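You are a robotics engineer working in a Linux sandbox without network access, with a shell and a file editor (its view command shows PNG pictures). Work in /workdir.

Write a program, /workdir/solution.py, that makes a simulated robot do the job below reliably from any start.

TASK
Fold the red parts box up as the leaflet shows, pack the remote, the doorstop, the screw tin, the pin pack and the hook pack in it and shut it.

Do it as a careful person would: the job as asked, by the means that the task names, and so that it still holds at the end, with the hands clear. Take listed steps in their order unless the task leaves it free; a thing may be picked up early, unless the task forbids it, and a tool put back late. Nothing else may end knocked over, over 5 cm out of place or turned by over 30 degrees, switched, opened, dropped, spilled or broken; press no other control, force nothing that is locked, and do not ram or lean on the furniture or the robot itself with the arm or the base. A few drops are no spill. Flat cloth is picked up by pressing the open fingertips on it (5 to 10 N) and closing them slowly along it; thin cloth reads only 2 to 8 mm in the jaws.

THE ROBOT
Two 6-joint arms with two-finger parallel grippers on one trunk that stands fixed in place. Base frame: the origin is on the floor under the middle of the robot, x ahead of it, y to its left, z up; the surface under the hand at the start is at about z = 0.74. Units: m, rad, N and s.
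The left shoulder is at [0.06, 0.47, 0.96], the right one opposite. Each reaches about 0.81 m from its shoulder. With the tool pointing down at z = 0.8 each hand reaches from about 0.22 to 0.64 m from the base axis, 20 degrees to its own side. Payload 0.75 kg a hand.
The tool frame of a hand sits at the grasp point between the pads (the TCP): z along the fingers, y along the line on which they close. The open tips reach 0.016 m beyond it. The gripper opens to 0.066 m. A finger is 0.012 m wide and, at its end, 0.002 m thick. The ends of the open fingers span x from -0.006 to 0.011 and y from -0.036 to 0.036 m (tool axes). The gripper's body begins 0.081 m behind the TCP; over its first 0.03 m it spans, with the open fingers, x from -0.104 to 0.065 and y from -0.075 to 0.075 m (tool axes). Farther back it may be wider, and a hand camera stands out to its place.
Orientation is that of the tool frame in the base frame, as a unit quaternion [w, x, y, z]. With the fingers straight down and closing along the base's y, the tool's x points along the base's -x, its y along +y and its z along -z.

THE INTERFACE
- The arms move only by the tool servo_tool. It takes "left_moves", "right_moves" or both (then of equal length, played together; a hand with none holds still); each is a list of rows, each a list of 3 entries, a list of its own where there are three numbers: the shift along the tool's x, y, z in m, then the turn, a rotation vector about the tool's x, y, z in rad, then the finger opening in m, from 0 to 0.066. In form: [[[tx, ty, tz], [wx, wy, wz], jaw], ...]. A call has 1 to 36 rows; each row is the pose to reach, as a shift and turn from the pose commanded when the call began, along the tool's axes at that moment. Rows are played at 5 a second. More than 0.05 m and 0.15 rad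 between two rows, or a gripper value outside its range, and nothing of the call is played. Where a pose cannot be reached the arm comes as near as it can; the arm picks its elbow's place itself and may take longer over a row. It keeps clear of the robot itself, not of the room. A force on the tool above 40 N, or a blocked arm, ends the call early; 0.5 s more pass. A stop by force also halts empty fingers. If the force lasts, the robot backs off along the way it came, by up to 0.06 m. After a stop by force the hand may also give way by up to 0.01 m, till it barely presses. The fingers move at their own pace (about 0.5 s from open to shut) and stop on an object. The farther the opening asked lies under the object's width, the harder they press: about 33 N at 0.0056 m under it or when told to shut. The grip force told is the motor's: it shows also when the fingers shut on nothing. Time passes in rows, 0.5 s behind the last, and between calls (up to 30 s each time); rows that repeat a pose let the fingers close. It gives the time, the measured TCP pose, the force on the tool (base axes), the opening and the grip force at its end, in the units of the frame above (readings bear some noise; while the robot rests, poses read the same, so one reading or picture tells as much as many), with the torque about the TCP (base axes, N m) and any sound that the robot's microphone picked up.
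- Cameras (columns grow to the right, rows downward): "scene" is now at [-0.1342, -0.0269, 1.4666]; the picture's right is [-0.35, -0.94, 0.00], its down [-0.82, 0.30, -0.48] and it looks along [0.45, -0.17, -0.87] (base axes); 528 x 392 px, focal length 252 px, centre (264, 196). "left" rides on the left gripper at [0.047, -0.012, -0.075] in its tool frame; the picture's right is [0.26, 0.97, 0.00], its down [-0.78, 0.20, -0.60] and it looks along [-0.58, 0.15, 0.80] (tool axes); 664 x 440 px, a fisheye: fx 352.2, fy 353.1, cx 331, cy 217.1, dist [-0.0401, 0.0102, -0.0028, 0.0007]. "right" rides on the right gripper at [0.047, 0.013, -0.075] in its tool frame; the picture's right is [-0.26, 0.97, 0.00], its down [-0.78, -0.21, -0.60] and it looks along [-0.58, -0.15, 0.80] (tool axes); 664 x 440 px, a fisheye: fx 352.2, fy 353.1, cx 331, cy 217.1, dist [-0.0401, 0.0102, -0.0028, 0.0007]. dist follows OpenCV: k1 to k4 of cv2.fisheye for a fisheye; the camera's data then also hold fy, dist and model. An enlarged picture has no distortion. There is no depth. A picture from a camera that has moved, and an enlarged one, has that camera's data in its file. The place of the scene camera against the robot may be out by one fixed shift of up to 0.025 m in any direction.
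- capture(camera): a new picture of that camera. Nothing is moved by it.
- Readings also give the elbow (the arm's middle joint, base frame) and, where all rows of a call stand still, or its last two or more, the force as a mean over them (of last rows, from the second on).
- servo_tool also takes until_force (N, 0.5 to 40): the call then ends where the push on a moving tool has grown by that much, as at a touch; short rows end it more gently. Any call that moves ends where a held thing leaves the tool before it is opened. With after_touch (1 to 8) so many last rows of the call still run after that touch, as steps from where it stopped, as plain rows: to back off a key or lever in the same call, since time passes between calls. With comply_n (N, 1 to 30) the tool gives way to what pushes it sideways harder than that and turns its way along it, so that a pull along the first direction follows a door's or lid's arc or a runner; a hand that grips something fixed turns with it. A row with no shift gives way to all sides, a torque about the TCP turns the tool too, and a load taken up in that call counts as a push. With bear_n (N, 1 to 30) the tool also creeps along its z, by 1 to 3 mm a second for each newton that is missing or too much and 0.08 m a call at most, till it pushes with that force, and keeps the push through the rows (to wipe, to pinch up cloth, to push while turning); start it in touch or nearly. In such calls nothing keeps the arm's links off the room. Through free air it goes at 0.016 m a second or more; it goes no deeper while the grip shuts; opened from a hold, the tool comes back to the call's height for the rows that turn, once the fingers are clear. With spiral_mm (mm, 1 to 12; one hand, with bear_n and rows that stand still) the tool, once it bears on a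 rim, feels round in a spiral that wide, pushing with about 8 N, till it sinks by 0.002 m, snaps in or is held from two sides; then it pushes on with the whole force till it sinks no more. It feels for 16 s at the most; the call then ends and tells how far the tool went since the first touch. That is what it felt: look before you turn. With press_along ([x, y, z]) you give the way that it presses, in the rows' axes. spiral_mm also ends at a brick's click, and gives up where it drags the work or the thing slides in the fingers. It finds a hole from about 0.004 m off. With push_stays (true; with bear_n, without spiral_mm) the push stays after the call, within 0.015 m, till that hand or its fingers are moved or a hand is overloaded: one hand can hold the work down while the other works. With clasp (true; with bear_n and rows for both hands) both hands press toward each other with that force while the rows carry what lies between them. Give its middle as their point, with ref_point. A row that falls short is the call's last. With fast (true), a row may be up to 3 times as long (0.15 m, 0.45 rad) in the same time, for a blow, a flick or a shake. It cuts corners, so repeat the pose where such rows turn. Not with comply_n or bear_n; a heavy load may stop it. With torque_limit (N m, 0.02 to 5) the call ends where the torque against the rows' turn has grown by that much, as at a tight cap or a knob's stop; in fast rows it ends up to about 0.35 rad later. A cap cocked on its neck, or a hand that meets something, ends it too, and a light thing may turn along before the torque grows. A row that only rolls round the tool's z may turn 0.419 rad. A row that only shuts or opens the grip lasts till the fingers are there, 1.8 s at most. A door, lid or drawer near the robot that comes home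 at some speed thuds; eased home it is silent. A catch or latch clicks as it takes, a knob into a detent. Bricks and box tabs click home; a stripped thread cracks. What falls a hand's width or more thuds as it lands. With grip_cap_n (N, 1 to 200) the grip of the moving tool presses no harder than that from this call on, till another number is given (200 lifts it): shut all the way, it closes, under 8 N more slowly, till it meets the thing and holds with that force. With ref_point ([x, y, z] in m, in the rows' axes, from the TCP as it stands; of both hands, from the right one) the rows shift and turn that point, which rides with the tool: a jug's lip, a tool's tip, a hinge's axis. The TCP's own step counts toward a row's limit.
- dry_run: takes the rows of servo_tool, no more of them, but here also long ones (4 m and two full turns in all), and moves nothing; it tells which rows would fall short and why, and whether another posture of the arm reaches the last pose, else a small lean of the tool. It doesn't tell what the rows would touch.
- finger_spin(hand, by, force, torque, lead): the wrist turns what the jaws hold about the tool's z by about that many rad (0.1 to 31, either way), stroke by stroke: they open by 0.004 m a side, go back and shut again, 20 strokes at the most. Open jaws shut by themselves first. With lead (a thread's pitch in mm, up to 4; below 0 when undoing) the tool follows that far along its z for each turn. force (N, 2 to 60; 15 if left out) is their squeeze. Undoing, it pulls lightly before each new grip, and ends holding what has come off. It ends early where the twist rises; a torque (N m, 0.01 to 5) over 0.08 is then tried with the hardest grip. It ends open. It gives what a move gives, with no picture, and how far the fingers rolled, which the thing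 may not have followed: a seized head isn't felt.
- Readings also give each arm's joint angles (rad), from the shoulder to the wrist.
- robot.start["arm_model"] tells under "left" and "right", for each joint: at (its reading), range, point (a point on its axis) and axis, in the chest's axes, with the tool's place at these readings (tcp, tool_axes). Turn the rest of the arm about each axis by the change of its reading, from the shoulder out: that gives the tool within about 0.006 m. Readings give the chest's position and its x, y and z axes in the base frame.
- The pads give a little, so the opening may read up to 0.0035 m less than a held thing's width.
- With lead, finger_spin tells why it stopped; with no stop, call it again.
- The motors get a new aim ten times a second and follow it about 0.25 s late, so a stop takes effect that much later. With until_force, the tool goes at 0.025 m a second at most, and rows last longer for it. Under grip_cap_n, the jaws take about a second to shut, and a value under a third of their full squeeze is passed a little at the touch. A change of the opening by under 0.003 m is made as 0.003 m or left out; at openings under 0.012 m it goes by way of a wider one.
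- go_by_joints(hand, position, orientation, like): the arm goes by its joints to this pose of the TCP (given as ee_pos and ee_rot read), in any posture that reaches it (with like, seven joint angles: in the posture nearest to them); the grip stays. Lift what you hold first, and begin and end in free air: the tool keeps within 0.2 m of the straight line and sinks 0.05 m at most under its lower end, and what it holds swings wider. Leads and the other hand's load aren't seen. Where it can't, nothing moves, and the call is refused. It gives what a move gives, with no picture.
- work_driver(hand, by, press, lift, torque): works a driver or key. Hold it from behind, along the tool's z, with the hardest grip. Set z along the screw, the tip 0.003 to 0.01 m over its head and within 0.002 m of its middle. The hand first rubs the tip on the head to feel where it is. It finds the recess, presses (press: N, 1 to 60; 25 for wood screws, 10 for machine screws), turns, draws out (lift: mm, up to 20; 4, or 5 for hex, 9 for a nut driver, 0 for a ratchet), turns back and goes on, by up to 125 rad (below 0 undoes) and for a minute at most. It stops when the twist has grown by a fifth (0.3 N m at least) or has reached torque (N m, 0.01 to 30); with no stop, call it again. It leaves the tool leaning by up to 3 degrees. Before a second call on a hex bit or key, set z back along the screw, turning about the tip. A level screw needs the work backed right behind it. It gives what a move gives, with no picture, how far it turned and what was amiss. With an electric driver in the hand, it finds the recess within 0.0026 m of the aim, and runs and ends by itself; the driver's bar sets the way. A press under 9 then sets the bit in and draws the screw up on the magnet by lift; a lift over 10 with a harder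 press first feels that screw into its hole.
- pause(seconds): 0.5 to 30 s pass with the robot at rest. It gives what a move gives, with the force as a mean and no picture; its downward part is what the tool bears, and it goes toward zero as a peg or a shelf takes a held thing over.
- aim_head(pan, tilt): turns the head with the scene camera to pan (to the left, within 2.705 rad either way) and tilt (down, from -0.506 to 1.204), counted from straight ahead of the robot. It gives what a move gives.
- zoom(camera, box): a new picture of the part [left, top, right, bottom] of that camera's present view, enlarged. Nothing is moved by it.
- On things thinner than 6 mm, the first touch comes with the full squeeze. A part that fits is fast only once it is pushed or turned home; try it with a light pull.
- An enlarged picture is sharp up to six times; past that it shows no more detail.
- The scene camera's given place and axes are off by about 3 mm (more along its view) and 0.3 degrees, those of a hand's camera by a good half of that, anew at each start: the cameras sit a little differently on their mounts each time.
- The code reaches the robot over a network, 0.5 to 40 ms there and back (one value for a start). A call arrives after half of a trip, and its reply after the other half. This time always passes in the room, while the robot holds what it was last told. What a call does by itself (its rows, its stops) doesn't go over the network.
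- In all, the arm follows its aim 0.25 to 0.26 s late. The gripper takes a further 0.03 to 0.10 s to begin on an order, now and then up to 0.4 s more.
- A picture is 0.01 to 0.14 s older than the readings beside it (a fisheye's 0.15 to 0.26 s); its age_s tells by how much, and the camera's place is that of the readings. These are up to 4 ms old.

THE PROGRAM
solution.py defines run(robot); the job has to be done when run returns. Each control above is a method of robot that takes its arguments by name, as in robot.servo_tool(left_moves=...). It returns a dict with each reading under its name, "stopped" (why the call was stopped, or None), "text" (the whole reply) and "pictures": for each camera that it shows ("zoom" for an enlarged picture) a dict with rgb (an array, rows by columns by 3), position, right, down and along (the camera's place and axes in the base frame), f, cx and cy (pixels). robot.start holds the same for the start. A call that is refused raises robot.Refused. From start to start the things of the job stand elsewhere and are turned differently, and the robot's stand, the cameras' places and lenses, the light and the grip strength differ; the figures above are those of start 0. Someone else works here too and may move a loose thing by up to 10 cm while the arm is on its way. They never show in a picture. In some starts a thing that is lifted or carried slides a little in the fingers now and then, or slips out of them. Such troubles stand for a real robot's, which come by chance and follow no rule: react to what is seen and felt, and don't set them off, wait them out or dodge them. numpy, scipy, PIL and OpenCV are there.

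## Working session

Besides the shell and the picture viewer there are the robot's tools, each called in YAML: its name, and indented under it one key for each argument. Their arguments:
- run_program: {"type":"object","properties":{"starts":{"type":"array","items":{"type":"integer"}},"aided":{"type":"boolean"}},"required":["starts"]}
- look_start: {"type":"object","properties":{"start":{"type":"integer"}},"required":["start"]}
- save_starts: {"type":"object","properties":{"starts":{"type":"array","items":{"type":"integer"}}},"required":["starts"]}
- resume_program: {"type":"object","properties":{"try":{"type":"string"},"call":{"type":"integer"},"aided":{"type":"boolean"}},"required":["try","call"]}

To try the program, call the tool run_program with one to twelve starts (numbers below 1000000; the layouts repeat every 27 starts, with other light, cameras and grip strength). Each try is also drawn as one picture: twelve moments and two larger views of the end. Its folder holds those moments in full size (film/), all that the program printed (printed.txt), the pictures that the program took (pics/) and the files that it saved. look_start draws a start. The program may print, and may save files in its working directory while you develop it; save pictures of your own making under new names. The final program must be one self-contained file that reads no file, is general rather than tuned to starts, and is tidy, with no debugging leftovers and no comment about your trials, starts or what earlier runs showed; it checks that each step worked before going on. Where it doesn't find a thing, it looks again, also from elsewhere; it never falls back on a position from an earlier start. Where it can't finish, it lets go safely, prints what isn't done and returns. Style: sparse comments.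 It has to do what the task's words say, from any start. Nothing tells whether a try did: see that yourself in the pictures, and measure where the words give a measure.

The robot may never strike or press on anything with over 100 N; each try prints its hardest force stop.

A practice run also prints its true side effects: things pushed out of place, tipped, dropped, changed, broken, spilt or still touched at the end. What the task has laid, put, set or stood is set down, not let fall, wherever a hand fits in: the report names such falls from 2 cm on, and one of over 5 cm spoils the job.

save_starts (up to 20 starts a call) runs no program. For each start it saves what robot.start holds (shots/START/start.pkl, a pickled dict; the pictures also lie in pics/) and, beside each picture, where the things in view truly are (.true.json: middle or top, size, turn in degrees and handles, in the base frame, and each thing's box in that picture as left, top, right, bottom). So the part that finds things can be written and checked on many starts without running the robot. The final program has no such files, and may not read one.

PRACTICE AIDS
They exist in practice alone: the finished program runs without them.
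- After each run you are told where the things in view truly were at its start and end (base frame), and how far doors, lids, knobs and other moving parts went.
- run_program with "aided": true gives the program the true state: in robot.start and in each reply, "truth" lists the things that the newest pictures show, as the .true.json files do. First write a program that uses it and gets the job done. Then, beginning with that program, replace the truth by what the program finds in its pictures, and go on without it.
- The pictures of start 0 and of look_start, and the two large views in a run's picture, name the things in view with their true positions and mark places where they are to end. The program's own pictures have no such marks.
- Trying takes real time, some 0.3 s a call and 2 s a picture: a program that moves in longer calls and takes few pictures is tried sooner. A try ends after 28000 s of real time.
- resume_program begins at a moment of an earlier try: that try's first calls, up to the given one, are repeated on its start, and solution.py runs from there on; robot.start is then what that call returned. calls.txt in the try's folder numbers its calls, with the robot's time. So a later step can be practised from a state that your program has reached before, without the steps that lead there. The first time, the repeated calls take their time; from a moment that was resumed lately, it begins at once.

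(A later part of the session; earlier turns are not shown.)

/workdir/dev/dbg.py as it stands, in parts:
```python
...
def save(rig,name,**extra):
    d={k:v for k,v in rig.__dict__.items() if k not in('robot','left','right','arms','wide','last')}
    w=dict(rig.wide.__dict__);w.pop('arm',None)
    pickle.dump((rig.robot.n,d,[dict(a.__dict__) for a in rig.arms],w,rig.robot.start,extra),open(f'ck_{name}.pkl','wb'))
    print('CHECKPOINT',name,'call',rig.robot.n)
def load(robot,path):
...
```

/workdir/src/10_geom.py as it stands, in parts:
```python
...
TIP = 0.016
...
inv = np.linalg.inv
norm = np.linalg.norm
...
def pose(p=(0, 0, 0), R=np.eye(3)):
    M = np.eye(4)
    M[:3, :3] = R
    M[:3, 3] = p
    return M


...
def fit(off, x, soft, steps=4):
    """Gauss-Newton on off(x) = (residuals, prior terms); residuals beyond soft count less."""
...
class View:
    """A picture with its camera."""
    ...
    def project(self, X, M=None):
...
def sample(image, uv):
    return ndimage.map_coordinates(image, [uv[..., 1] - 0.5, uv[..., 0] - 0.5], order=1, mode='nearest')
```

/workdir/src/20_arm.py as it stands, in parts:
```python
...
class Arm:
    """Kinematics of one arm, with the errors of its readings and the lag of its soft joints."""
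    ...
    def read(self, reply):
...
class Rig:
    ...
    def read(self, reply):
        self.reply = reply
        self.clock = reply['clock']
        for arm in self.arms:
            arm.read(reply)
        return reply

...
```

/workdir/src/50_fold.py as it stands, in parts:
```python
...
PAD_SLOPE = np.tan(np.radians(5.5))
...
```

```bash
cd /workdir && cat src/30_blank.py src/40_box.py src/50_fold.py
```

```text
# The blank's frame: origin under the middle of its floor, y toward the front wall, z up.
CARD = 0.003
SIDE, FRONT, WALL = 0.1015, 0.0915, 0.0532
EAR_HINGE, EAR_END, RIM, INNER, INNER_END = 0.0882, 0.1485, 0.1446, 0.1515, 0.2027
WING, WING_END, FLAP, FLAP_END = 0.0963, 0.1421, 0.318, 0.3633
HALF_OUTLINE = [(0.038, INNER_END), (0.039, 0.2057), (0.072, 0.2057), (0.073, INNER_END), (0.096, INNER_END),
                (0.099, 0.147), (0.1025, RIM), (0.105, 0.1483), (0.1425, 0.1483), (0.1527, 0.129), (0.1527, 0.089),
                (0.1547, 0.089), (0.1547, -0.089), (0.1527, -0.089), (0.1527, -0.129), (0.1427, -0.1486),
                (0.105, -0.1486), (0.0975, -RIM), (0.0965, -0.151), (0.1052, -0.1544), (0.1153, -0.1604),
                (0.1253, -0.1713), (0.1341, -0.185), (WING_END, -0.201), (WING_END, -0.2944), (0.0975, -0.312),
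                (0.0975, -0.319), (0.0924, -0.319), (0.0804, -FLAP_END)]
OUTLINE = np.array(HALF_OUTLINE + [(-x, y) for x, y in HALF_OUTLINE[::-1]])


def edge_points(corners, step=0.004):
    """Points along a clockwise polygon, with their outward normals."""
    points, normals = [], []
    for a, b in zip(corners, np.roll(corners, -1, 0)):
        length = norm(b - a)
        if length > 0.012:
            d = (b - a) / length
            for t in np.linspace(0.003, length - 0.003, int(length / step)):
                points.append([*(a + d * t), CARD])
                normals.append([-d[1], d[0], 0])
    return np.array(points), np.array(normals)


EDGE, EDGE_OUT = edge_points(OUTLINE)


def find_edges(view, M, X, out, reach):
    """Where the card's edge shows near the points X, for a camera at M: indices, pixels, normals."""
    uv = view.project(X, M)
    along = view.project(X + 1e-3 * np.cross(out, EZ), M) - uv
    n = np.c_[along[:, 1], -along[:, 0]] / (norm(along, axis=1)[:, None] + 1e-9)
    n *= np.sign(((view.project(X + 1e-3 * out, M) - uv) * n).sum(1))[:, None]
    s = np.arange(-reach - 1, reach + 1.1, 0.5)
    red = sample(view.red, uv[:, None] + s[None, :, None] * n[:, None])
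    drop = red[:, :-4] - red[:, 4:]
    k, i = drop[:, 1:-1].argmax(1) + 1, np.arange(len(uv))
    a, b, c = drop[i, k - 1], drop[i, k], drop[i, k + 1]
    found = uv + (s[k + 2] + np.clip(0.25 * (a - c) / np.minimum(a - 2 * b + c, -1e-6), -0.5, 0.5))[:, None] * n
    inside = sample(view.red, found - 4 * n)
    good = ((b > 0.3 * inside) & (inside > 30) & view.holds(found, 8) & ((X - M[:3, 3]) @ M[:3, 2] > 0.02)
            & (sample(view.lum, found + 6 * n) > 0.6 * sample(view.lum, found - 4 * n)))
    return i[good], found[good], n[good]


def fit_camera(view, B):
    """The camera's pose in the frame of the flat blank, which is near B, and the fit's information."""
    M = inv(B) @ view.M
    for reach in (40, 28, 18, 10, 6, 4):
        i, found, n = find_edges(view, M, EDGE, EDGE_OUT, reach)
        if len(i) < 50:
            return None

        def off(x):
            uv = view.project(EDGE[i], M @ pose(x[:3], rotvec(x[3:])))
            return ((uv - found) * n).sum(1), np.r_[x[:3] * 20, x[3:] * 2] * reach
        x, left, information = fit(off, np.zeros(6), max(reach / 6, 0.5))
        M = M @ pose(x[:3], rotvec(x[3:]))
    close = abs(left) < 1
    return (M, information) if close.mean() > 0.7 and close.sum() > 50 else None


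def is_red(rgb):
    r, g, b = np.moveaxis(rgb.astype(np.float32), -1, 0)
    return (r > 1.55 * g + 4) & (r > 1.5 * b + 4) & (g - b < 0.2 * (r - b) + 4)


def table_grid(cell, z=TABLE, x=(0.05, 0.9), y=(-0.85, 0.6)):
    xs, ys = np.meshgrid(np.arange(*x, cell), np.arange(*y, cell), indexing='ij')
    return np.stack([xs, ys, np.full(xs.shape, z)], -1)


def search_blank(view):
    """Best match of the flat blank's outline with the red on the table, and the share of it that is red."""
    cell, half = 0.005, 80
    grid = table_grid(cell)
    rgb, seen = view.warp(grid)
    red = is_red(rgb) & seen
    hidden = ~seen | (rgb.max(-1) < 0.5 * np.median(rgb[red][:, 0]) if red.any() else False)
    score = np.where(red, 1, np.where(hidden, 0, -1)).astype(np.float32)
    best = (-1,)
    for yaw in np.radians(np.arange(0, 360, 2)):
        shape = np.zeros((2 * half + 1,) * 2, np.uint8)
        corners = OUTLINE @ rotvec([0, 0, yaw])[:2, :2].T / cell + half
        cv2.fillPoly(shape, [np.round(corners[:, ::-1] * 8).astype(np.int32)], 1, shift=3)
        match = cv2.filter2D(score, -1, shape.astype(np.float32), borderType=cv2.BORDER_CONSTANT) / shape.sum()
        i, j = np.unravel_index(match.argmax(), match.shape)
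        best = max(best, (match[i, j], *grid[i, j, :2], wrap(yaw)))
    return flat_pose(*best[1:]), best[0]


def twist_between(A, B):
    D = inv(A) @ B
    return np.r_[D[:3, 3], logrot(D[:3, :3])]


def calibrate(rig, sightings, B):
    """Fit the arms' errors and the blank's pose to the camera poses seen from the flat blank."""
    n = len(ERROR_SPREAD)
    floor = np.diag([0.0005] * 3 + [0.002] * 3) ** 2
    notes = [(rig.arms.index(v.arm), v, v.arm.levers(v.q), M, np.linalg.cholesky(inv(inv(H + np.eye(6)) + floor)).T)
             for v, M, H in sightings]

    def off(x):
        blank = flat_pose(*x[-3:])
        parts = [W @ twist_between(blank @ M, v.arm.true_pose(v.q, x[k * n:k * n + n], levers) @ v.mount)
                 for k, v, levers, M, W in notes]
        return np.concatenate(parts), x[:2 * n] / np.tile(ERROR_SPREAD, 2)
    x = np.r_[rig.left.error, rig.right.error, B[:2, 3], yaw_of(B)]
    x, left, _ = fit(off, fit(off, x, 30, 2)[0], 3, 2)
    for k, arm in enumerate(rig.arms):
        arm.error = x[k * n:k * n + n]
        arm.goal = arm.true_pose(arm.q_goal)
    return flat_pose(*x[-3:]), left.reshape(-1, 6)


def mirrored(points):
    return points + [(-x, y) for x, y in points[::-1]]


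def panel_table():
    """name: parent, a point of its crease, the way from there to its free edge, its corners; all as it lies flat."""
    table = {
        'floor': (None, (0, 0), (0, 1), mirrored([(SIDE, FRONT), (SIDE, -FRONT)])),
        'front': ('floor', (0, FRONT), (0, 1), mirrored([(0.1025, RIM), (0.1025, FRONT)])),
        'top': ('front', (0, RIM), (0, 1), mirrored([(0.099, INNER), (0.099, RIM)])),
        'inner': ('top', (0, INNER), (0, 1), mirrored(HALF_OUTLINE[:5] + [(0.099, INNER)])),
        'back': ('floor', (0, -FRONT), (0, -1), mirrored([(0.1025, -FRONT), (0.1025, -RIM)])),
        'lid': ('back', (0, -RIM), (0, -1), mirrored([(0.0975, -RIM), (0.0975, -FLAP)])),
        'flap': ('lid', (0, -FLAP), (0, -1), mirrored([(0.0924, -FLAP), (0.0804, -FLAP_END)]))}
    ear = [(0.105, EAR_HINGE), (0.105, EAR_END), (0.1425, EAR_END), (0.1527, 0.129), (0.1527, EAR_HINGE)]
    side = [(SIDE, 0.089), (SIDE + WALL, 0.089), (SIDE + WALL, -0.089), (SIDE, -0.089)]
    wing = HALF_OUTLINE[19:27]
    for name, s in (('near', -1), ('far', 1)):
        table[name] = ('floor', (s * SIDE, 0), (s, 0), [(s * x, y) for x, y in side][::s])
        table[name + ' wing'] = ('lid', (s * WING, -0.248), (s, 0), [(s * x, y) for x, y in wing][::s])
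        for end, e in (('front', 1), ('back', -1)):
            table[f'{name} {end} ear'] = (name, (s * 0.128, e * EAR_HINGE), (0, e),
                                          [(s * x, e * y) for x, y in ear][::s * e])
    return {name: (parent, np.array([*at, CARD / 2]), np.array([*out, 0.]), np.array(corners))
            for name, (parent, at, out, corners) in table.items()}


PANELS = panel_table()


class Box:
    """Pose of the floor and angles of the creases, in degrees."""

    def __init__(self, B):
        self.B = B
        self.angle = dict.fromkeys(PANELS, 0.)

    def frames(self):
        frames = {None: self.B}
        for name, (parent, at, out, _) in PANELS.items():
            frames[name] = frames[parent] @ about(at, np.cross(out, EZ), self.angle[name])
        return frames

    def crease(self, name):
        """Frame on a crease: x along it, y toward the unfolded panel, z off the parent's inner face."""
        parent, at, out, _ = PANELS[name]
        return self.frames()[parent] @ pose(at, np.c_[np.cross(out, EZ), out, EZ])


GAP = 0.003
PAD_SLOPE = np.tan(np.radians(5.5))
SLIDES = 44
MAX_LEAN = 48


def profile(name, angle):
    """Corners of a folded panel's cross-section in its crease's frame: outer face, and inner end."""
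    links = [(INNER - RIM, angle / 2), (INNER_END - INNER, angle)] if name == 'top' else [(LENGTH[name], angle)]
    p, outer = np.zeros(2), []
    for length, a in links:
        way, off = np.array([cosd(a), sind(a)]), CARD / 2 * np.array([sind(a), -cosd(a)])
        outer += [p + off + way * t for t in np.linspace(0, length, int(length / 0.0005))]
        p = p + way * length
    return np.array(outer), p - off


LENGTH = {'near': WALL, 'far': WALL, 'front': WALL + 0.005, 'near wing': WING_END - WING, 'far wing': WING_END - WING,
          'flap': FLAP_END - FLAP}


def in_hand(points, inset, lean):
    """Across and up the fingers, from the tip that stands on the parent panel."""
    p = points - [-inset, CARD / 2 + 0.003 * max(sind(lean), 0)]
    up = p @ [-sind(lean), cosd(lean)]
    return p @ [cosd(lean), sind(lean)], up


def gap_for(name, angle, inset, lean):
    outer, end = profile(name, angle)
    across, up = in_hand(np.r_[outer, [end]], inset, lean)
    return np.max((across - up * PAD_SLOPE)[up > min(0, up.max() - 1e-4)])


def folding_way(name, rest, inset, target):
    """(angle, lean, gap, sticks) for one finger standing inside a crease while the other takes the panel over."""
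    bite = in_hand(profile(name, rest)[1], inset, -2)[1]
    radius = min(0.8 * inset, 0.03)
    way, lean, sticks = [], -2, True
    angles, step = np.linspace(rest, target, int((target - rest) / 4) + 2, retstep=True)
    for angle in angles:
        end = profile(name, angle)[1]
        sticks = sticks and angle - lean < SLIDES + step
        if sticks:
            lean = min(np.arange(lean, lean + 8, 0.25), key=lambda a: abs(in_hand(end, inset, a)[1] - bite))
        elif way:
            on_face = np.degrees(np.arctan2(radius * sind(angle), inset + radius * cosd(angle)))
            lean = min(on_face if angle > 100 else max(on_face, lean), lean + step, MAX_LEAN)
        across, up = in_hand(end, inset, lean)
        if lean > MAX_LEAN or across + up * PAD_SLOPE < 0.002:
            break
        way.append((angle, lean, gap_for(name, angle, inset, lean), sticks))
    return way


def give(arm, p):
    """How far the soft arm yields to one newton from below."""
    return 0.0024 * norm(p[:2] - arm.points[1][:2]) ** 2


def stand(C, inset, lean, gap, rise, flip):
    """The hand with one fingertip at inset inside the crease C."""
    R = turn(EX, lean) @ axes(-EZ, flip * EY)
    tip = np.array([0, -inset, CARD / 2 + 0.003 * max(sind(lean), 0) + rise])
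    return C @ pose(tip - R @ [0.0025, -flip * gap / 2, TIP], R)


def crease_once(rig, arm, C, name, rest, target, flip, tilt=-1.9):
    wide = OPEN + GAP
    inset = min(wide - 0.005 - gap_for(name, rest, 0, 0), 0.056)
    rig.move(arm, [(stand(C, inset - 0.001, tilt, wide, 0.065, flip), OPEN), stand(C, inset - 0.001, tilt, wide, 0.008, flip)],
             step=0.01, grip_cap_n=200)
    rig.settle(arm)
    sink = -0.0015 - 18 * give(arm, C[:3, 3])
    rig.move(arm, [stand(C, inset, tilt, wide, sink, flip)], step=0.002)
    S(rig, arm, C, 'touch', flip)
    gap = gap_for(name, rest, inset, tilt)
    arm.jaw = gap - GAP - 0.008
    rig.move(arm, [stand(C, inset, tilt, gap, sink, flip)] * 5, grip_cap_n=8)
    S(rig, arm, C, f'pinch {gap - GAP:.4f}', flip)
    way = folding_way(name, rest, inset, target)
    rows = [(stand(C, inset, lean, gap, sink, flip), max(gap - GAP - (0.006 if sticks else 0.001), 0)) for angle, lean, gap, sticks in way[1:]]
    for k in range(0, len(rows), 8):
        rig.move(arm, rows[k:k + 8], step=0.006, twist=0.06)
        S(rig, arm, C, 'want %.0f/%.0f/%.4f' % (*way[1:][k:k + 8][-1][:2], way[1:][k:k + 8][-1][2] - GAP), flip)
    back = [(stand(C, inset, lean, gap + 0.004, sink / 2, flip), min(gap - GAP + 0.004, OPEN)) for angle, lean, gap, sticks in way[::-2] if angle > way[-1][0] / 2]
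    rig.move(arm, back + [(stand(C, inset, 5, wide, sink / 2, flip), OPEN)], step=0.01, twist=0.1, grip_cap_n=200)
    rig.move(arm, [stand(C, inset - 0.002, 0, wide, 0.075, flip)])
    S(rig, arm, C, 'left', flip)
```

```bash
cd /workdir && cat dev/dbg.py go.sh last.sh mont.py; cat /tmp/f.py; cat dev/e8.py
```

```text
import pickle, json, os
np.set_printoptions(precision=4, suppress=True, linewidth=200)
def show(rig,arm,tag='',B=None):
    M=arm.where();G=arm.goal;p=apply(M,EZ*TIP);g=apply(G,EZ*TIP)
    if B is not None: p=apply(inv(B),p);g=apply(inv(B),g)
    s=[k+': '+str(v) for k,v in rig.reply.items() if 'sound' in k or 'heard' in k]
    print(f"{tag:8s} t={rig.clock:.0f} {arm.name[0]} tip",np.round(p*1000,1),'off',np.round((p-g)*1000,1),'rot',np.round(np.degrees(logrot(M[:3,:3]@G[:3,:3].T)),1),'F',arm.force,'w',arm.width,arm.squeeze,*s)
def truth(r,B=None):
    o=[]
    for t in r.get('truth',[]):
        if t['name']=='red parts box': o.append(f"box {t['centre']} yaw {t['yaw']} tilt {t['tilt']}")
        elif 'now' in t and 'red parts' in t['name']: o.append(f"{t['name'][14:]}={t['now']:.0f}") if abs(t['now'])>.4 else 0
    print('   TRUTH','; '.join(o))
class Counting:
    def __init__(s,robot,n=0): s._r=robot;s.n=n;s.start=robot.start;s.Refused=robot.Refused
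    def __getattr__(s,k):
        if k.startswith('_'): raise AttributeError(k)
        f=getattr(s._r,k)
        def g(**kw):
            s.n+=1;r=f(**kw)
            if r.get('stopped'): print('STOP',s.n,k,r['stopped'])
            for l in r.get('text','').split('\n'):
                if k in('servo_tool','go_by_joints','pause') and not l.startswith(('clock','left_','right_','chest','head pan','right joints allow','left joints allow','stops so far','stopped in')): print('NOTE',s.n,l,[x for x in r if not x.startswith(('clock','left','right','chest','head','text','truth','pictures','stopped'))])
            return r
        return g
def _enc(o):
    if isinstance(o,Arm): return ('ARM',dict(o.__dict__))
    return o
def save(rig,name,**extra):
    d={k:v for k,v in rig.__dict__.items() if k not in('robot','left','right','arms','wide','last')}
    w=dict(rig.wide.__dict__);w.pop('arm',None)
    pickle.dump((rig.robot.n,d,[dict(a.__dict__) for a in rig.arms],w,rig.robot.start,extra),open(f'ck_{name}.pkl','wb'))
    print('CHECKPOINT',name,'call',rig.robot.n)
def load(robot,path):
    n,d,arms,w,start,extra=pickle.load(open(path,'rb'))
    robot=Counting(robot,n);robot.start=start
    rig=Rig.__new__(Rig);rig.__dict__.update(d);rig.robot=robot;rig.arms=[]
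    for a in arms:
        A=Arm.__new__(Arm);A.__dict__.update(a);rig.arms.append(A)
    rig.left,rig.right=rig.arms
    rig.wide=View.__new__(View);rig.wide.__dict__.update(w)
    return rig,extra
def look(rig,B,c=(0,0,0),r=0.13):
    z=rig.zoom(apply(B,np.array(c)+np.array([[r,r,0],[-r,-r,0],[r,-r,0],[-r,r,0]])));truth(rig.last);return z
def setup(robot):
    robot=Counting(robot);rig=Rig(robot);L,R=rig.arms
    rig.travel(L,pose([0.22,0.42,1.08],DOWN),L.q)
    rig.travel(R,pose([0.3,-0.62,1.08],DOWN),R.q)
    v=rig.aim_head(np.array([0.42,-0.15,TABLE]))
    B,sc=search_blank(v)
    z=rig.zoom(apply(B,EDGE),10);truth(rig.last)
    S=[]
    for x,y,h,spin,tx,ty in [(-.08,-.08,.24,0,0,0),(-.02,-.16,.18,80,0,15),(0,0.0,.17,170,0,0),(0,-.03,.18,100,-25,0),(-.03,-.25,.16,30,10,25),(-.06,0,.16,10,25,10),(0,.02,.16,-80,20,0),(0,-.1,.15,-60,0,-25),(-.05,-.1,.18,0,-25,0)]:
        M=pose(apply(B,[x,y,h]),turn(EX,tx)@turn(EY,ty)@turn(EZ,spin)@DOWN)
        q0=R.q.copy();q0[3]=0;q0[5]=q0[0]-np.radians(spin)
        try: rig.travel(R,M,q0)
        except Failed as e: print(e);continue
        R.note_lag()
        rig.move(R,[R.goal]);view=rig.hand_view(R)
        f=fit_camera(view,B)
        if f: S.append((view,*f))
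    B,res=calibrate(rig,S,B);print('B',B[:2,3],np.degrees(yaw_of(B)),len(S),np.round(res.std(0),1),np.round(R.error*1000))
    f=fit_camera(z,B);M=B@f[0];rig.scene_shift=M@inv(z.given);print('scene shift',(M-z.given)[:3,3],np.degrees(logrot(rig.scene_shift[:3,:3])))
    return rig,B
def tipat(p,R,y=0): return pose(np.asarray(p)-R@[0.0025,y,TIP],R)
def peek(rig,arm,side=-1,half=60):
    """zoom of the hand camera on a fingertip"""
    v=rig.hand_view(arm) if not hasattr(arm,'tipuv') else None
    if v is not None: arm.mount0=v.mount;arm.tipuv=(v.f,v.c,v.k)
    V=View.__new__(View);V.f,V.c,V.k=arm.tipuv;V.M=arm.mount0
    uv=V.project(np.array([.0025,side*(arm.width/2+.0015),TIP]))
    r=rig.robot.zoom(camera=arm.name,box=[int(uv[0]-half*1.5),int(uv[1]-half),int(uv[0]+half*1.5),int(uv[1]+half)]);truth(r)
TN={'right side':'near','left side':'far','front wall':'front','wall top':'top','inner wall':'inner','back wall':'back','lid':'lid','lid flap':'flap','right lid wing':'near wing','left lid wing':'far wing'}
for a,b in(('right','near'),('left','far')):
    for e_ in('front','back'): TN[f'{a} {e_} ear']=f'{b} {e_} ear'
def angs(r): return {TN[t['name'][14:]]:t['now'] for t in r.get('truth',[]) if 'now' in t and t['name'][14:] in TN}
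def tstr(r):
    b=[f"{t['centre']} {t['yaw']-180 if t['yaw']>0 else t['yaw']+180:.0f}/{t['tilt']}" for t in r.get('truth',[]) if t['name']=='red parts box']
    return ' '.join(b)+' '+' '.join(f"{''.join(w[0] for w in k.split()) if ' ' in k else k}={v:.0f}" for k,v in angs(r).items() if abs(v)>.5)
def S(rig,arm,C,tag,flip=1):
    p=apply(inv(C)@arm.where(),[.0025,-flip*(arm.width+GAP)/2,TIP]);d=np.degrees(logrot(arm.where()[:3,:3]@arm.goal[:3,:3].T))@C[:3,:3]
    print(f"{tag:22s} anchor",np.round(p*1000,1),'rot',np.round(d,1),'Fz',arm.force[2],'w',arm.width,arm.squeeze,'|',tstr(rig.reply))
def true_box(rig,box):
    look_at=apply(box.B,[[.16,.2,0],[-.16,-.37,0],[.16,-.37,0],[-.16,.2,0]])
    rig.zoom(look_at);r=rig.last;box.angle.update(angs(r))
    P=[];Q=[]
    for t in r['truth']:
        n=TN.get(t['name'][14:])
        if t['name']=='red parts box': P.append([0,0]);Q.append(t['centre'][:2]);yaw=np.radians(t['yaw']-180)
        elif n in('near','far','front','back'): P.append(PANELS[n][1][:2]);Q.append(t['pivot'][:2])
    P,Q=np.array(P),np.array(Q)
    if len(P)>2:
        a,b=P-P.mean(0),Q-Q.mean(0);yaw=np.arctan2((a[:,0]*b[:,1]-a[:,1]*b[:,0]).sum(),(a*b).sum())
    c=Q.mean(0)-rotvec([0,0,yaw])[:2,:2]@P.mean(0)
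    box.B=flat_pose(*c,yaw);return box
#!/bin/bash
cd /workdir; cat src/*.py dev/dbg.py dev/$1.py > solution.py; python3 -m py_compile solution.py
#!/bin/bash
# last.sh cols n : print log of last run and montage of its last n pictures
cd /workdir; d=$(ls -td runs/* | head -1); echo $d; [ -n "$3" ] && tail -n $3 $d/printed.txt
python3 mont.py $1 $(ls $d/pics/*.png | sort -V | tail -n $2)
import sys
from PIL import Image, ImageDraw
import os
cols=int(sys.argv[1]); files=sys.argv[2:]
ims=[Image.open(f).convert('RGB') for f in files]
w=max(i.width for i in ims);h=max(i.height for i in ims)
rows=(len(ims)+cols-1)//cols
M=Image.new('RGB',(w*cols,h*rows))
for k,(i,f) in enumerate(zip(ims,files)):
    ImageDraw.Draw(i).text((3,3),os.path.basename(f),fill=(255,255,0))
    M.paste(i,((k%cols)*w,(k//cols)*h))
if M.width>1800:
    M=M.resize((1800,int(M.height*1800/M.width)),Image.LANCZOS)
M.save('/tmp/m.png')
import glob,pickle
from PIL import Image
for f in sorted(glob.glob('/workdir/src/*.py')): exec(open(f).read())
out=[]
for s,h in((0,'right'),(1,'left')):
    st=pickle.load(open(f'/workdir/shots/{s}/start.pkl','rb'));a=Arm(h,st);v=View(st['pictures'][h]);v.M=inv(a.reading)@v.M
    print(v.M[:3,3],v.f,v.c)
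    row=[]
    for side in(-1,1):
        # view from the camera, drawn on the pad's plane
        z,x=np.meshgrid(np.arange(.024,-.036,-.00014),np.arange(-.03,.03,.00014),indexing='ij')
        X=np.stack([x,side*(.034+(TIP-z)*PAD_SLOPE),z],-1)
        im=np.ascontiguousarray((255*(v.warp(X)[0]/255.)**.5).astype(np.uint8))
        for t in np.arange(-.03,.03,.01):
            cv2.line(im,(int((t+.03)/.00014),0),(int((t+.03)/.00014),8),(0,0,255))
        for t in np.arange(.016,-.036,-.01): cv2.line(im,(0,int((.024-t)/.00014)),(8,int((.024-t)/.00014)),(0,0,255))
        row.append(im)
    row.append(cv2.resize(v.rgb,(int(664*im.shape[0]/440),im.shape[0])))
    out.append(np.concatenate(row,1))
Image.fromarray(np.concatenate(out)).save('/tmp/m.png')
def run(robot):
    rig,e=load(robot,'/workdir/runs/007_start4/ck_cal.pkl');L,R=arm_=rig.arms;box=Box(e['B']);arm=R;flip=-1;wide=OPEN+GAP
    def trial(tilt,F,cap,rate,inset=.004,jaw=0):
        true_box(rig,box);C=box.crease('near')
        rig.move(arm,[(stand(C,inset,tilt,wide,.012,flip),OPEN)]*3,step=.01,grip_cap_n=200);rig.settle(arm)
        sink=-.0015-F*give(arm,C[:3,3])
        rig.move(arm,[stand(C,inset,tilt,wide,sink,flip)],step=.002)
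        z0=apply(inv(C)@arm.where(),[.0025,-flip*(arm.width+GAP)/2,TIP]);f0=arm.force[2]
        arm.jaw=jaw
        rig.move(arm,[stand(C,inset,tilt,.063,sink,flip)]*4,grip_cap_n=cap);w=arm.width;sq=arm.squeeze
        t0=np.degrees(logrot(arm.where()[:3,:3]@arm.goal[:3,:3].T))@C[:3,0]+tilt
        rig.move(arm,[stand(C,inset,10,.063,sink,flip)],twist=np.radians(rate))
        print(f"tilt {tilt} ({t0:.1f}) F {F} ({f0:.0f}) cap {cap} rate {rate} jaw {jaw}: anchor {np.round(z0[1:]*1000,1)} w {w} {sq} -> w {arm.width} Fz {arm.force[2]} wall {angs(rig.reply)['near']:.1f}")
        rig.move(arm,[(stand(C,inset,4,wide,sink/2,flip),OPEN)]*2,grip_cap_n=200)
        rig.move(arm,[stand(C,inset,0,wide,.015,flip)])
    for tilt in (-1.2,-1.8,-2.4,-3,-3.6): trial(tilt,24,8,1.5,jaw=.05)
    for F in (12,18): trial(-2.2,F,8,1.5,jaw=.05)
    for cap in (5,12): trial(-2.2,24,cap,1.5,jaw=.05)
    for rate in (.7,3,5): trial(-2.2,24,8,rate,jaw=.05)
    trial(-2.2,24,8,1.5)
```

View /workdir/start0/pics/000_scene.png

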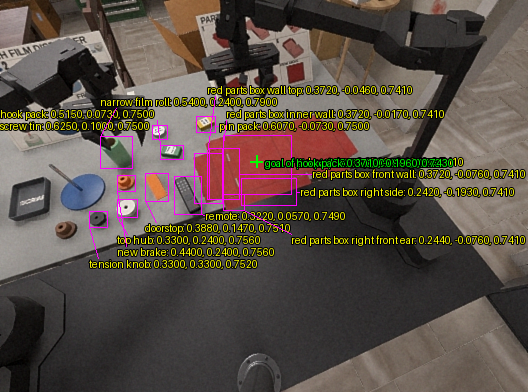

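```bash
cd /workdir && ls pics runs/021_start4 runs/021_start4/film shots/4 shots/4/pics && cat runs/021_start4/printed.txt && python3 -c "
import json
for t in json.load(open('shots/4/pics/000_scene.true.json')) if True else []: print(t)
" | cut -c1-330
```

```text
pics:

runs/021_start4:
calls.txt
film
film.png
pics
printed.txt
solution.py

runs/021_start4/film:
00_28s.png
01_40s.png
02_52s.png
03_64s.png
04_76s.png
05_89s.png
06_106s.png
07_118s.png
08_132s.png
09_147s.png
10_164s.png
11_175s.png

shots/4:
pics
start.pkl

shots/4/pics:
000_left.json
000_left.png
000_left.true.json
000_right.json
000_right.png
000_right.true.json
000_scene.json
000_scene.png
000_scene.true.json
tilt -1.2 (-1.8) F 24 (23) cap 8 rate 1.5 jaw 0.05: anchor [-4.2 -0.7] w 0.0591 7.2 -> w 0.0588 Fz 19.1 wall 13.2
tilt -1.8 (-2.4) F 24 (23) cap 8 rate 1.5 jaw 0.05: anchor [-5.  -0.8] w 0.0605 7.2 -> w 0.0599 Fz 18.2 wall 13.7
tilt -2.4 (-2.6) F 24 (28) cap 8 rate 1.5 jaw 0.05: anchor [-3.4 -0.6] w 0.0599 5.0 -> w 0.0557 Fz 16.4 wall 12.7
tilt -3 (-3.1) F 24 (28) cap 8 rate 1.5 jaw 0.05: anchor [-4.6  0.4] w 0.0582 4.9 -> w 0.0498 Fz 14.5 wall 0.8
STOP 74 servo_tool stopped in row 4 (right hand): the force on the tool passed its limit at 41 N (the readings are from after the stop); the commanded pose is now the measured one
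tilt -3.6 (-3.6) F 24 (32) cap 8 rate 1.5 jaw 0.05: anchor [-3.8  0.5] w 0.0591 0.7 -> w 0.0501 Fz 2.0 wall 0.8
tilt -2.2 (-2.8) F 12 (16) cap 8 rate 1.5 jaw 0.05: anchor [-4.8 -0.8] w 0.0554 4.5 -> w 0.0512 Fz 5.8 wall 0.3
tilt -2.2 (-2.5) F 18 (20) cap 8 rate 1.5 jaw 0.05: anchor [-4.2 -1. ] w 0.0591 7.2 -> w 0.0585 Fz 15.2 wall 13.7
tilt -2.2 (-2.7) F 24 (24) cap 5 rate 1.5 jaw 0.05: anchor [-6.3 -0.4] w 0.0633 3.9 -> w 0.0585 Fz 15.4 wall 12.8
tilt -2.2 (-2.6) F 24 (25) cap 12 rate 1.5 jaw 0.05: anchor [-3.7 -0.8] w 0.056 10.0 -> w 0.0554 Fz 15.2 wall 13.2
tilt -2.2 (-2.6) F 24 (26) cap 8 rate 0.7 jaw 0.05: anchor [-4.8 -0.7] w 0.0596 5.6 -> w 0.0568 Fz 14.3 wall 13.2
tilt -2.2 (-2.6) F 24 (25) cap 8 rate 3 jaw 0.05: anchor [-4.9 -0.8] w 0.0594 6.6 -> w 0.0568 Fz 13.9 wall 13.4
tilt -2.2 (-2.7) F 24 (26) cap 8 rate 5 jaw 0.05: anchor [-4.8 -0.8] w 0.0585 4.6 -> w 0.0557 Fz 16.6 wall 13.1
tilt -2.2 (-2.6) F 24 (27) cap 8 rate 1.5 jaw 0: anchor [-4.4 -0.6] w 0.0588 4.9 -> w 0.0557 Fz 18.0 wall 13.1
time_s
things
```

```bash
cd /workdir && ls runs/002_start4/pics runs/003_start9/pics | head -40; python3 -c "
import json
for t in json.load(open('shots/4/pics/000_scene.true.json'))['things']: print(t)
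" | cut -c1-420
```

```text
runs/002_start4/pics:
000_left.json
000_left.png
000_right.json
000_right.png
000_scene.json
000_scene.png
006_scene.json
006_scene.png
007_zoom.json
007_zoom.png
008_zoom.json
008_zoom.png
009_zoom.json
009_zoom.png
010_zoom.json
010_zoom.png
011_zoom.json
011_zoom.png
012_zoom.json
012_zoom.png

runs/003_start9/pics:
000_left.json
000_left.png
000_right.json
000_right.png
000_scene.json
000_scene.png
005_scene.json
005_scene.png
006_zoom.json
006_zoom.png
007_zoom.json
007_zoom.png
008_zoom.json
008_zoom.png
009_zoom.json
009_zoom.png
010_zoom.json
{'name': 'red parts box', 'centre': [0.404, -0.175, 0.741], 'size': [0.203, 0.183, 0.003], 'yaw': 174.0, 'tilt': 0, 'foot_top_z': [0.74, 0.743], 'box': [257, 132, 318, 184]}
{'name': 'remote', 'centre': [0.368, 0.081, 0.749], 'size': [0.04, 0.14, 0.019], 'yaw': 91.0, 'tilt': 0, 'foot_top_z': [0.74, 0.759], 'box': [203, 156, 220, 195]}
{'name': 'red parts box inside', 'top': [0.404, -0.177, 0.743], 'size': [0.176, 0.146], 'yaw': 174.0}
{'name': 'doorstop', 'centre': [0.33, 0.168, 0.751], 'size': [0.09, 0.036, 0.022], 'yaw': -145.0, 'tilt': 0, 'foot_top_z': [0.74, 0.762], 'box': [172, 178, 198, 202]}
{'name': 'screw tin', 'centre': [0.478, 0.163, 0.75], 'size': [0.05, 0.05, 0.021], 'yaw': -118.0, 'tilt': 0, 'foot_top_z': [0.74, 0.761], 'box': [176, 144, 192, 159]}
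{'name': 'pin pack', 'centre': [0.584, 0.048, 0.75], 'size': [0.04, 0.06, 0.02], 'yaw': 72.0, 'tilt': 0, 'foot_top_z': [0.74, 0.76], 'box': [208, 116, 223, 133]}
{'name': 'hook pack', 'centre': [0.697, 0.181, 0.75], 'size': [0.042, 0.066, 0.021], 'yaw': 92.0, 'tilt': 0, 'foot_top_z': [0.74, 0.761], 'box': [172, 102, 184, 116]}
{'name': 'red parts box right side', 'centre': [0.277, -0.162, 0.741], 'moves': 'turns', 'axis': [0.1, 0.99, 0.0], 'pivot': [0.303, -0.165, 0.741], 'now': 0.0, 'shut_open': [90.0, 0.0], 'box': [262, 180, 320, 198]}
{'name': 'red parts box right front ear', 'centre': [0.289, -0.045, 0.741], 'handles': [[0.295, -0.023, 0.741]], 'moves': 'turns', 'axis': [0.99, -0.1, 0.0], 'pivot': [0.285, -0.074, 0.741], 'now': -0.0, 'shut_open': [90.0, 0.0], 'box': [244, 184, 263, 198]}
{'name': 'red parts box front wall', 'centre': [0.416, -0.057, 0.741], 'moves': 'turns', 'axis': [0.99, -0.1, 0.0], 'pivot': [0.414, -0.084, 0.741], 'now': -0.0, 'shut_open': [90.0, 0.0], 'box': [242, 135, 261, 185]}
{'name': 'red parts box right back ear', 'centre': [0.265, -0.279, 0.741], 'handles': [[0.267, -0.302, 0.741]], 'moves': 'turns', 'axis': [-0.99, 0.1, 0.0], 'pivot': [0.268, -0.25, 0.741], 'now': 0.0, 'shut_open': [90.0, 0.0], 'box': [317, 179, 338, 194]}
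{'name': 'red parts box back wall', 'centre': [0.393, -0.293, 0.741], 'moves': 'turns', 'axis': [-0.99, 0.1, 0.0], 'pivot': [0.395, -0.266, 0.741], 'now': -0.0, 'shut_open': [90.0, 0.0], 'box': [308, 131, 334, 180]}
{'name': 'red parts box wall top', 'centre': [0.419, -0.027, 0.741], 'moves': 'turns', 'axis': [0.99, -0.1, 0.0], 'pivot': [0.419, -0.031, 0.741], 'now': -0.0, 'shut_open': [90.0, 0.0], 'box': [241, 136, 244, 184]}
{'name': 'red parts box inner wall', 'centre': [0.422, 0.002, 0.741], 'handles': [[0.424, 0.02, 0.741]], 'moves': 'turns', 'axis': [0.99, -0.1, 0.0], 'pivot': [0.42, -0.024, 0.741], 'now': -0.0, 'shut_open': [90.0, 0.0], 'box': [225, 136, 242, 184]}
{'name': 'red parts box left side', 'centre': [0.532, -0.188, 0.741], 'moves': 'turns', 'axis': [-0.1, -0.99, 0.0], 'pivot': [0.505, -0.185, 0.741], 'now': 0.0, 'shut_open': [90.0, 0.0], 'box': [257, 121, 307, 135]}
{'name': 'red parts box left front ear', 'centre': [0.544, -0.071, 0.741], 'handles': [[0.535, -0.047, 0.741]], 'moves': 'turns', 'axis': [0.99, -0.1, 0.0], 'pivot': [0.541, -0.1, 0.741], 'now': -0.0, 'shut_open': [90.0, 0.0], 'box': [241, 124, 258, 136]}
```

```bash
cd /workdir && python3 mont.py 3 runs/002_start4/pics/0{07,08,09,10,11,12}_zoom.png
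```

```text
(no output)
```

View /tmp/m.png

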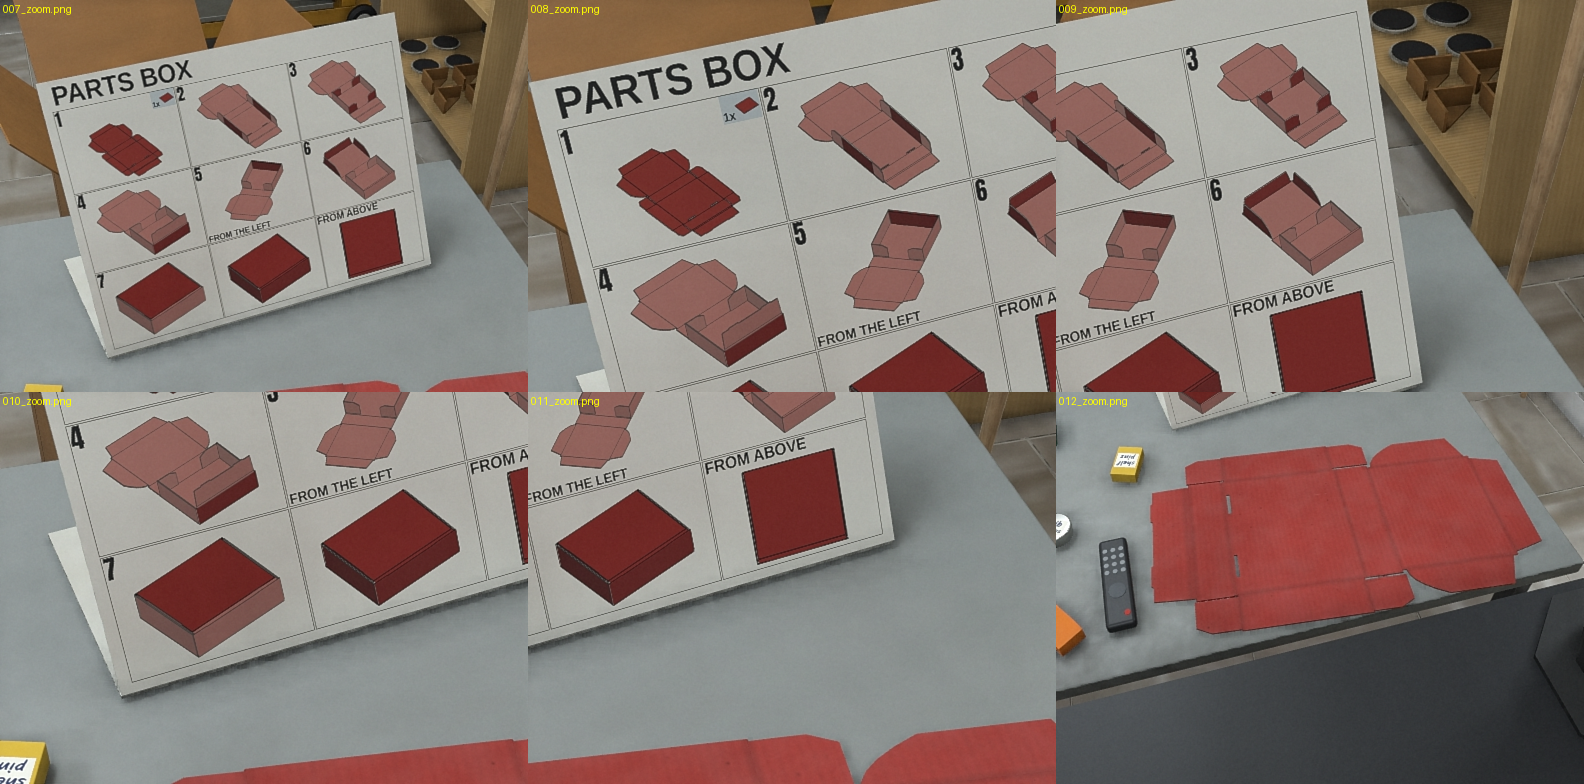

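```bash
cd /workdir && cat > /tmp/f2.py <<'E'
import glob,pickle
from PIL import Image
for f in sorted(glob.glob('/workdir/src/*.py')): exec(open(f).read())
np.set_printoptions(precision=2,suppress=True,linewidth=200)
def edge(v,P,d,side):
    # P (x,z) on pad plane, d outward
    s=np.arange(-.005,.005,.0001)
    Q=P+s[:,None]*d
    X=np.c_[Q[:,0],side*(.034+(TIP-Q[:,1])*PAD_SLOPE),Q[:,1]]
    l=np.log(sample(cv2.GaussianBlur(v.lum,(0,0),.8),v.project(X))+25)
    g=l[6:]-l[:-6];k=g.argmax()
    return (Q[k+3]@abs(d))*1000 if g[k]>.15 else np.nan
for h in('right','left'):
  A=[]
  for s in range(20):
    st=pickle.load(open(f'/workdir/shots/{s}/start.pkl','rb'));a=Arm(h,st);v=View(st['pictures'][h]);v.M=inv(a.reading)@v.M
    row=[]
    for side in(-1,1):
        for z in(.012,.002): row+=[edge(v,np.array([-.005-(.012-z)*.34,z]),np.array([-1.,0]),side),edge(v,np.array([.009+(.012-z)*.34,z]),np.array([1.,0]),side)]
        row+=[edge(v,np.array([x,.018]),np.array([0,1.]),side) for x in(-.001,.004)]
    A.append(row+list(v.M[:3,3]*1000)+[a.width*1000])
  A=np.array(A);print(A if h=='right' else '');print(h,np.nanmedian(A,0),'\n',np.nanmean(A,0),'\n',np.nanstd(A,0))
E
python3 /tmp/f2.py
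```

```text
[[ -7.4    8.5  -10.8   11.3   20.3   20.2   -4.9    9.4   -8.    12.6   17.8   17.9   47.36  12.48 -75.98  66.  ]
 [ -8.     7.6  -11.6   10.5   19.8   19.9   -2.3    8.4   -6.4   11.9   13.6   13.8   47.01  12.27 -75.99  65.9 ]
 [ -2.8    8.9   -6.6   11.9   14.7   14.8   -7.4    9.   -10.3   12.2   20.3   20.4   47.11  12.57 -75.89  66.1 ]
 [ -6.     9.3   -9.5   12.2   19.4   19.6   -0.3   10.3   -4.3   13.6     nan  13.3   46.83  12.54 -75.81  66.  ]
 [ -4.9    9.7   -8.4   12.4   17.9   18.1   -0.3   10.6   -7.6   13.8     nan  13.3   47.06  12.28 -75.88  66.1 ]
 [ -7.8    7.2  -11.7   10.1   19.2   19.3   -5.6    7.8   -8.7   11.1   16.3   15.7   47.04  11.93 -75.96  66.  ]
 [ -0.8   10.5   -4.3   13.4     nan  13.9   -5.2   10.3   -8.3   13.5   20.    18.5   46.92  12.57 -76.35  66.  ]
 [ -4.2    9.1   -7.9   11.9   16.8   16.8   -6.9    9.2  -10.5   12.3   20.4     nan  47.31  12.43 -75.96  65.9 ]
 [ -1.6    9.9   -5.1   12.9     nan  14.3     nan   9.1  -13.    12.3   22.4     nan  47.38  12.62 -75.56  65.9 ]
 [ -2.1   10.2   -5.5   12.9   15.3   15.5   -7.6   10.   -11.6   13.    22.3     nan  47.21  12.42 -76.11  66.  ]
 [ -3.9   10.5   -7.1   13.2   18.5   18.5   -3.    11.1   -7.4   14.2   18.2   17.4   47.1   12.73 -75.8   66.  ]
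 [ -1.1    9.1   -4.6   12.2   13.3   13.3     nan   8.3   -4.3   11.5     nan    nan  46.97  12.32 -76.27  66.  ]
 [ -5.5    9.1   -9.2   11.9   18.3   18.3   -2.2    9.7  -12.3   12.9   15.2   15.4   47.26  12.63 -76.05  66.1 ]
 [ -4.2   10.1   -8.    12.8   18.5   18.7   -4.6   10.2   -8.6   13.3   18.6   17.9   47.06  12.72 -75.91  66.1 ]
 [ -5.     9.3   -8.8   12.1   18.4   18.7   -5.2    9.7   -9.    12.8   18.4   17.6   47.08  12.81 -76.02  66.1 ]
 [ -5.1    7.9   -8.7   10.7   16.2   16.1   -9.6    7.6  -12.6   10.8     nan  20.8   47.06  12.49 -76.04  66.  ]
 [   nan   7.9   -7.8   10.8   15.7   15.9     nan   6.8     nan  10.      nan    nan  47.01  12.73 -75.96  66.  ]
 [ -1.4    8.9   -4.9   11.9   13.3   13.3     nan   8.3   -4.3   11.3     nan    nan  46.99  12.18 -76.24  65.9 ]
 [ -0.3   12.2   -3.7   15.      nan  15.2   -2.8   12.1   -5.9   15.2     nan  18.3   47.03  12.61 -76.21  66.  ]
 [ -4.7   11.    -8.3   13.6     nan  20.1   -3.9   11.5   -7.6   14.5   19.7   19.7   47.41  13.08 -75.89  66.  ]]
right [ -4.2    9.2   -7.95  12.15  18.1   17.45  -4.75   9.55  -8.3   12.7   18.6   17.75  47.06  12.55 -75.97  66.  ] 
 [ -4.04   9.35  -7.63  12.19  17.23  17.03  -4.49   9.47  -8.46  12.64  18.71  17.14  47.11  12.52 -75.99  66.01] 
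 [2.31 1.19 2.32 1.15 2.17 2.32 2.54 1.32 2.67 1.28 2.48 2.4  0.15 0.24 0.18 0.07]

left [ -5.2   10.5   -7.    13.5   17.7   17.35  -4.55   9.9   -8.25  12.6   19.7   19.3   47.22 -12.69 -75.08  66.  ] 
 [ -5.15  10.61  -7.12  13.77  17.66  16.97  -4.88   9.91  -8.5   12.73  19.02  18.97  47.2  -12.68 -75.05  66.01] 
 [2.38 1.43 2.24 1.34 1.68 2.64 2.42 1.46 2.39 1.41 2.43 2.03 0.46 0.46 0.14 0.07]
```

```bash
cd /workdir && cat > /tmp/f3.py <<'E'
import glob,pickle
from PIL import Image
for f in sorted(glob.glob('/workdir/src/*.py')): exec(open(f).read())
np.set_printoptions(precision=2,suppress=True,linewidth=200)
def template(p):
    xm,xp,zt,yh,sm,sp,yo=p
    X=[];A=[];O=[]
    for side in(-1,1):
        def P(x,z,o=0): return [x,side*(yh+o+(TIP-z)*PAD_SLOPE),z]
        for z in np.arange(-.006,.0141,.002):
            X+=[P(xm-(TIP-z)*sm,z),P(xp+(TIP-z)*sp,z)];A+=[[sm,-side*PAD_SLOPE,1],[-sp,-side*PAD_SLOPE,1]];O+=[[-1,0,0],[1,0,0]]
        for x in np.arange(-.001,.0061,.001): X+=[P(x,zt)];A+=[[1,0,0]];O+=[[0,0,1]]
    return map(np.array,(X,A,O))
def edges(v,lum,M,p,reach):
    X,A,O=template(p)
    uv=v.project(X,M);al=v.project(X+1e-3*A,M)-uv
    n=np.c_[al[:,1],-al[:,0]]/norm(al,axis=1)[:,None]
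    n*=np.sign(((v.project(X+1e-3*O,M)-uv)*n).sum(1))[:,None]
    s=np.arange(-reach-1,reach+1.1,.25)
    l=sample(lum,uv[:,None]+s[None,:,None]*n[:,None])
    g=(l[:,8:]-l[:,:-8])/(l[:,:-8]+30);k=g.argmax(1);i=np.arange(len(X))
    ok=g[i,k]>.25
    g=l[:,8:]-l[:,:-8];g[abs(np.arange(g.shape[1])[None]-k[:,None])>6]=0;k=g.argmax(1)
    return i[ok],(uv+s[k+4][:,None]*n)[ok],n[ok]
p=np.array([-.003,.0085,.018,.034,.36,.3,0])
V=[]
for h in('right','left'):
  for s in range(20):
    st=pickle.load(open(f'/workdir/shots/{s}/start.pkl','rb'));a=Arm(h,st);v=View(st['pictures'][h]);v.M=inv(a.reading)@v.M;V.append(v)
T=np.zeros((40,3))
for it,reach in enumerate((14,10,6,4,3,3)):
    E=[edges(v,cv2.GaussianBlur(v.lum,(0,0),.7),pose(t)@v.M,p,reach) for v,t in zip(V,T)]
    def off(x):
        X,_,_=template(x[:7]);T=x[7:].reshape(-1,3)
        r=np.concatenate([((v.project(X[i],pose(t)@v.M)-f)*n).sum(1) for v,t,(i,f,n) in zip(V,T,E)])
        return r,np.r_[T.ravel()/.0015*2,x[6]]
    x,r,_=fit(off,np.r_[p,T.ravel()],reach/5,2);p=x[:7];T=x[7:].reshape(-1,3)
    print(p*[1000,1000,1000,1000,1,1,1],len(r),np.median(abs(r)),T.std(0)*1000,T[:20].mean(0)*1000,T[20:].mean(0)*1000)
print(T[:20]*1000)
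o=[]
for k in(4,7,21,30):
    v=V[k];X,_,_=template(p);im=cv2.resize(v.rgb,None,fx=3,fy=3)
    for u in v.project(X,pose(T[k])@v.M): cv2.circle(im,tuple((u*3).astype(int)),2,(0,255,0),-1)
    o.append(im[600:1000,400:1600])
Image.fromarray(np.concatenate(o)).save('/tmp/m.png')
E
python3 /tmp/f3.py
```

```text
[-3.17  8.82 18.08 33.91  0.35  0.3   0.  ] 2354 0.446320886540849 [1.47 1.08 1.45] [0.29 0.4  0.36] [-0.31  0.51 -0.28]
[ 0.26  9.27 14.22 32.15  0.35  0.3   0.  ] 2375 0.40095902774690606 [1.44 1.19 1.44] [ 0.31 -0.1   0.32] [-0.3   1.   -0.36]
[-0.75  9.02 15.35 32.69  0.36  0.31  0.  ] 2312 0.36553771070381047 [1.47 1.13 1.43] [0.31 0.08 0.33] [-0.31  0.83 -0.32]
[-0.42  9.01 14.97 32.5   0.35  0.32  0.  ] 2366 0.31167285243338083 [1.47 1.14 1.41] [0.3  0.03 0.33] [-0.3   0.86 -0.33]
[-0.46  8.97 15.   32.52  0.35  0.32  0.  ] 2362 0.29711799039523323 [1.47 1.13 1.37] [0.31 0.05 0.31] [-0.31  0.86 -0.31]
[-0.47  8.96 15.01 32.52  0.35  0.32  0.  ] 2362 0.2710670737997953 [1.46 1.13 1.36] [0.31 0.05 0.3 ] [-0.31  0.86 -0.3 ]
[[ 1.44 -0.92 -1.58]
 [ 1.63 -1.61  0.47]
 [ 0.23  0.55  1.38]
 [-0.25 -1.76  0.97]
 [-0.97 -1.67  2.08]
 [ 2.31 -0.93 -0.11]
 [-1.49  0.57  2.74]
 [ 0.6   0.21  0.1 ]
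 [-0.03  1.39  0.8 ]
 [-0.3   0.99  0.12]
 [-0.84 -0.52 -0.2 ]
 [ 0.61  1.97  0.98]
 [ 0.12 -1.07  1.09]
 [ 0.01 -0.32 -0.64]
 [ 0.53 -0.44 -0.55]
 [ 2.02  0.66  0.08]
 [ 3.27  2.38 -2.64]
 [ 0.57  1.79  1.15]
 [-2.9   0.15  2.12]
 [-0.43 -0.39 -2.33]]
```

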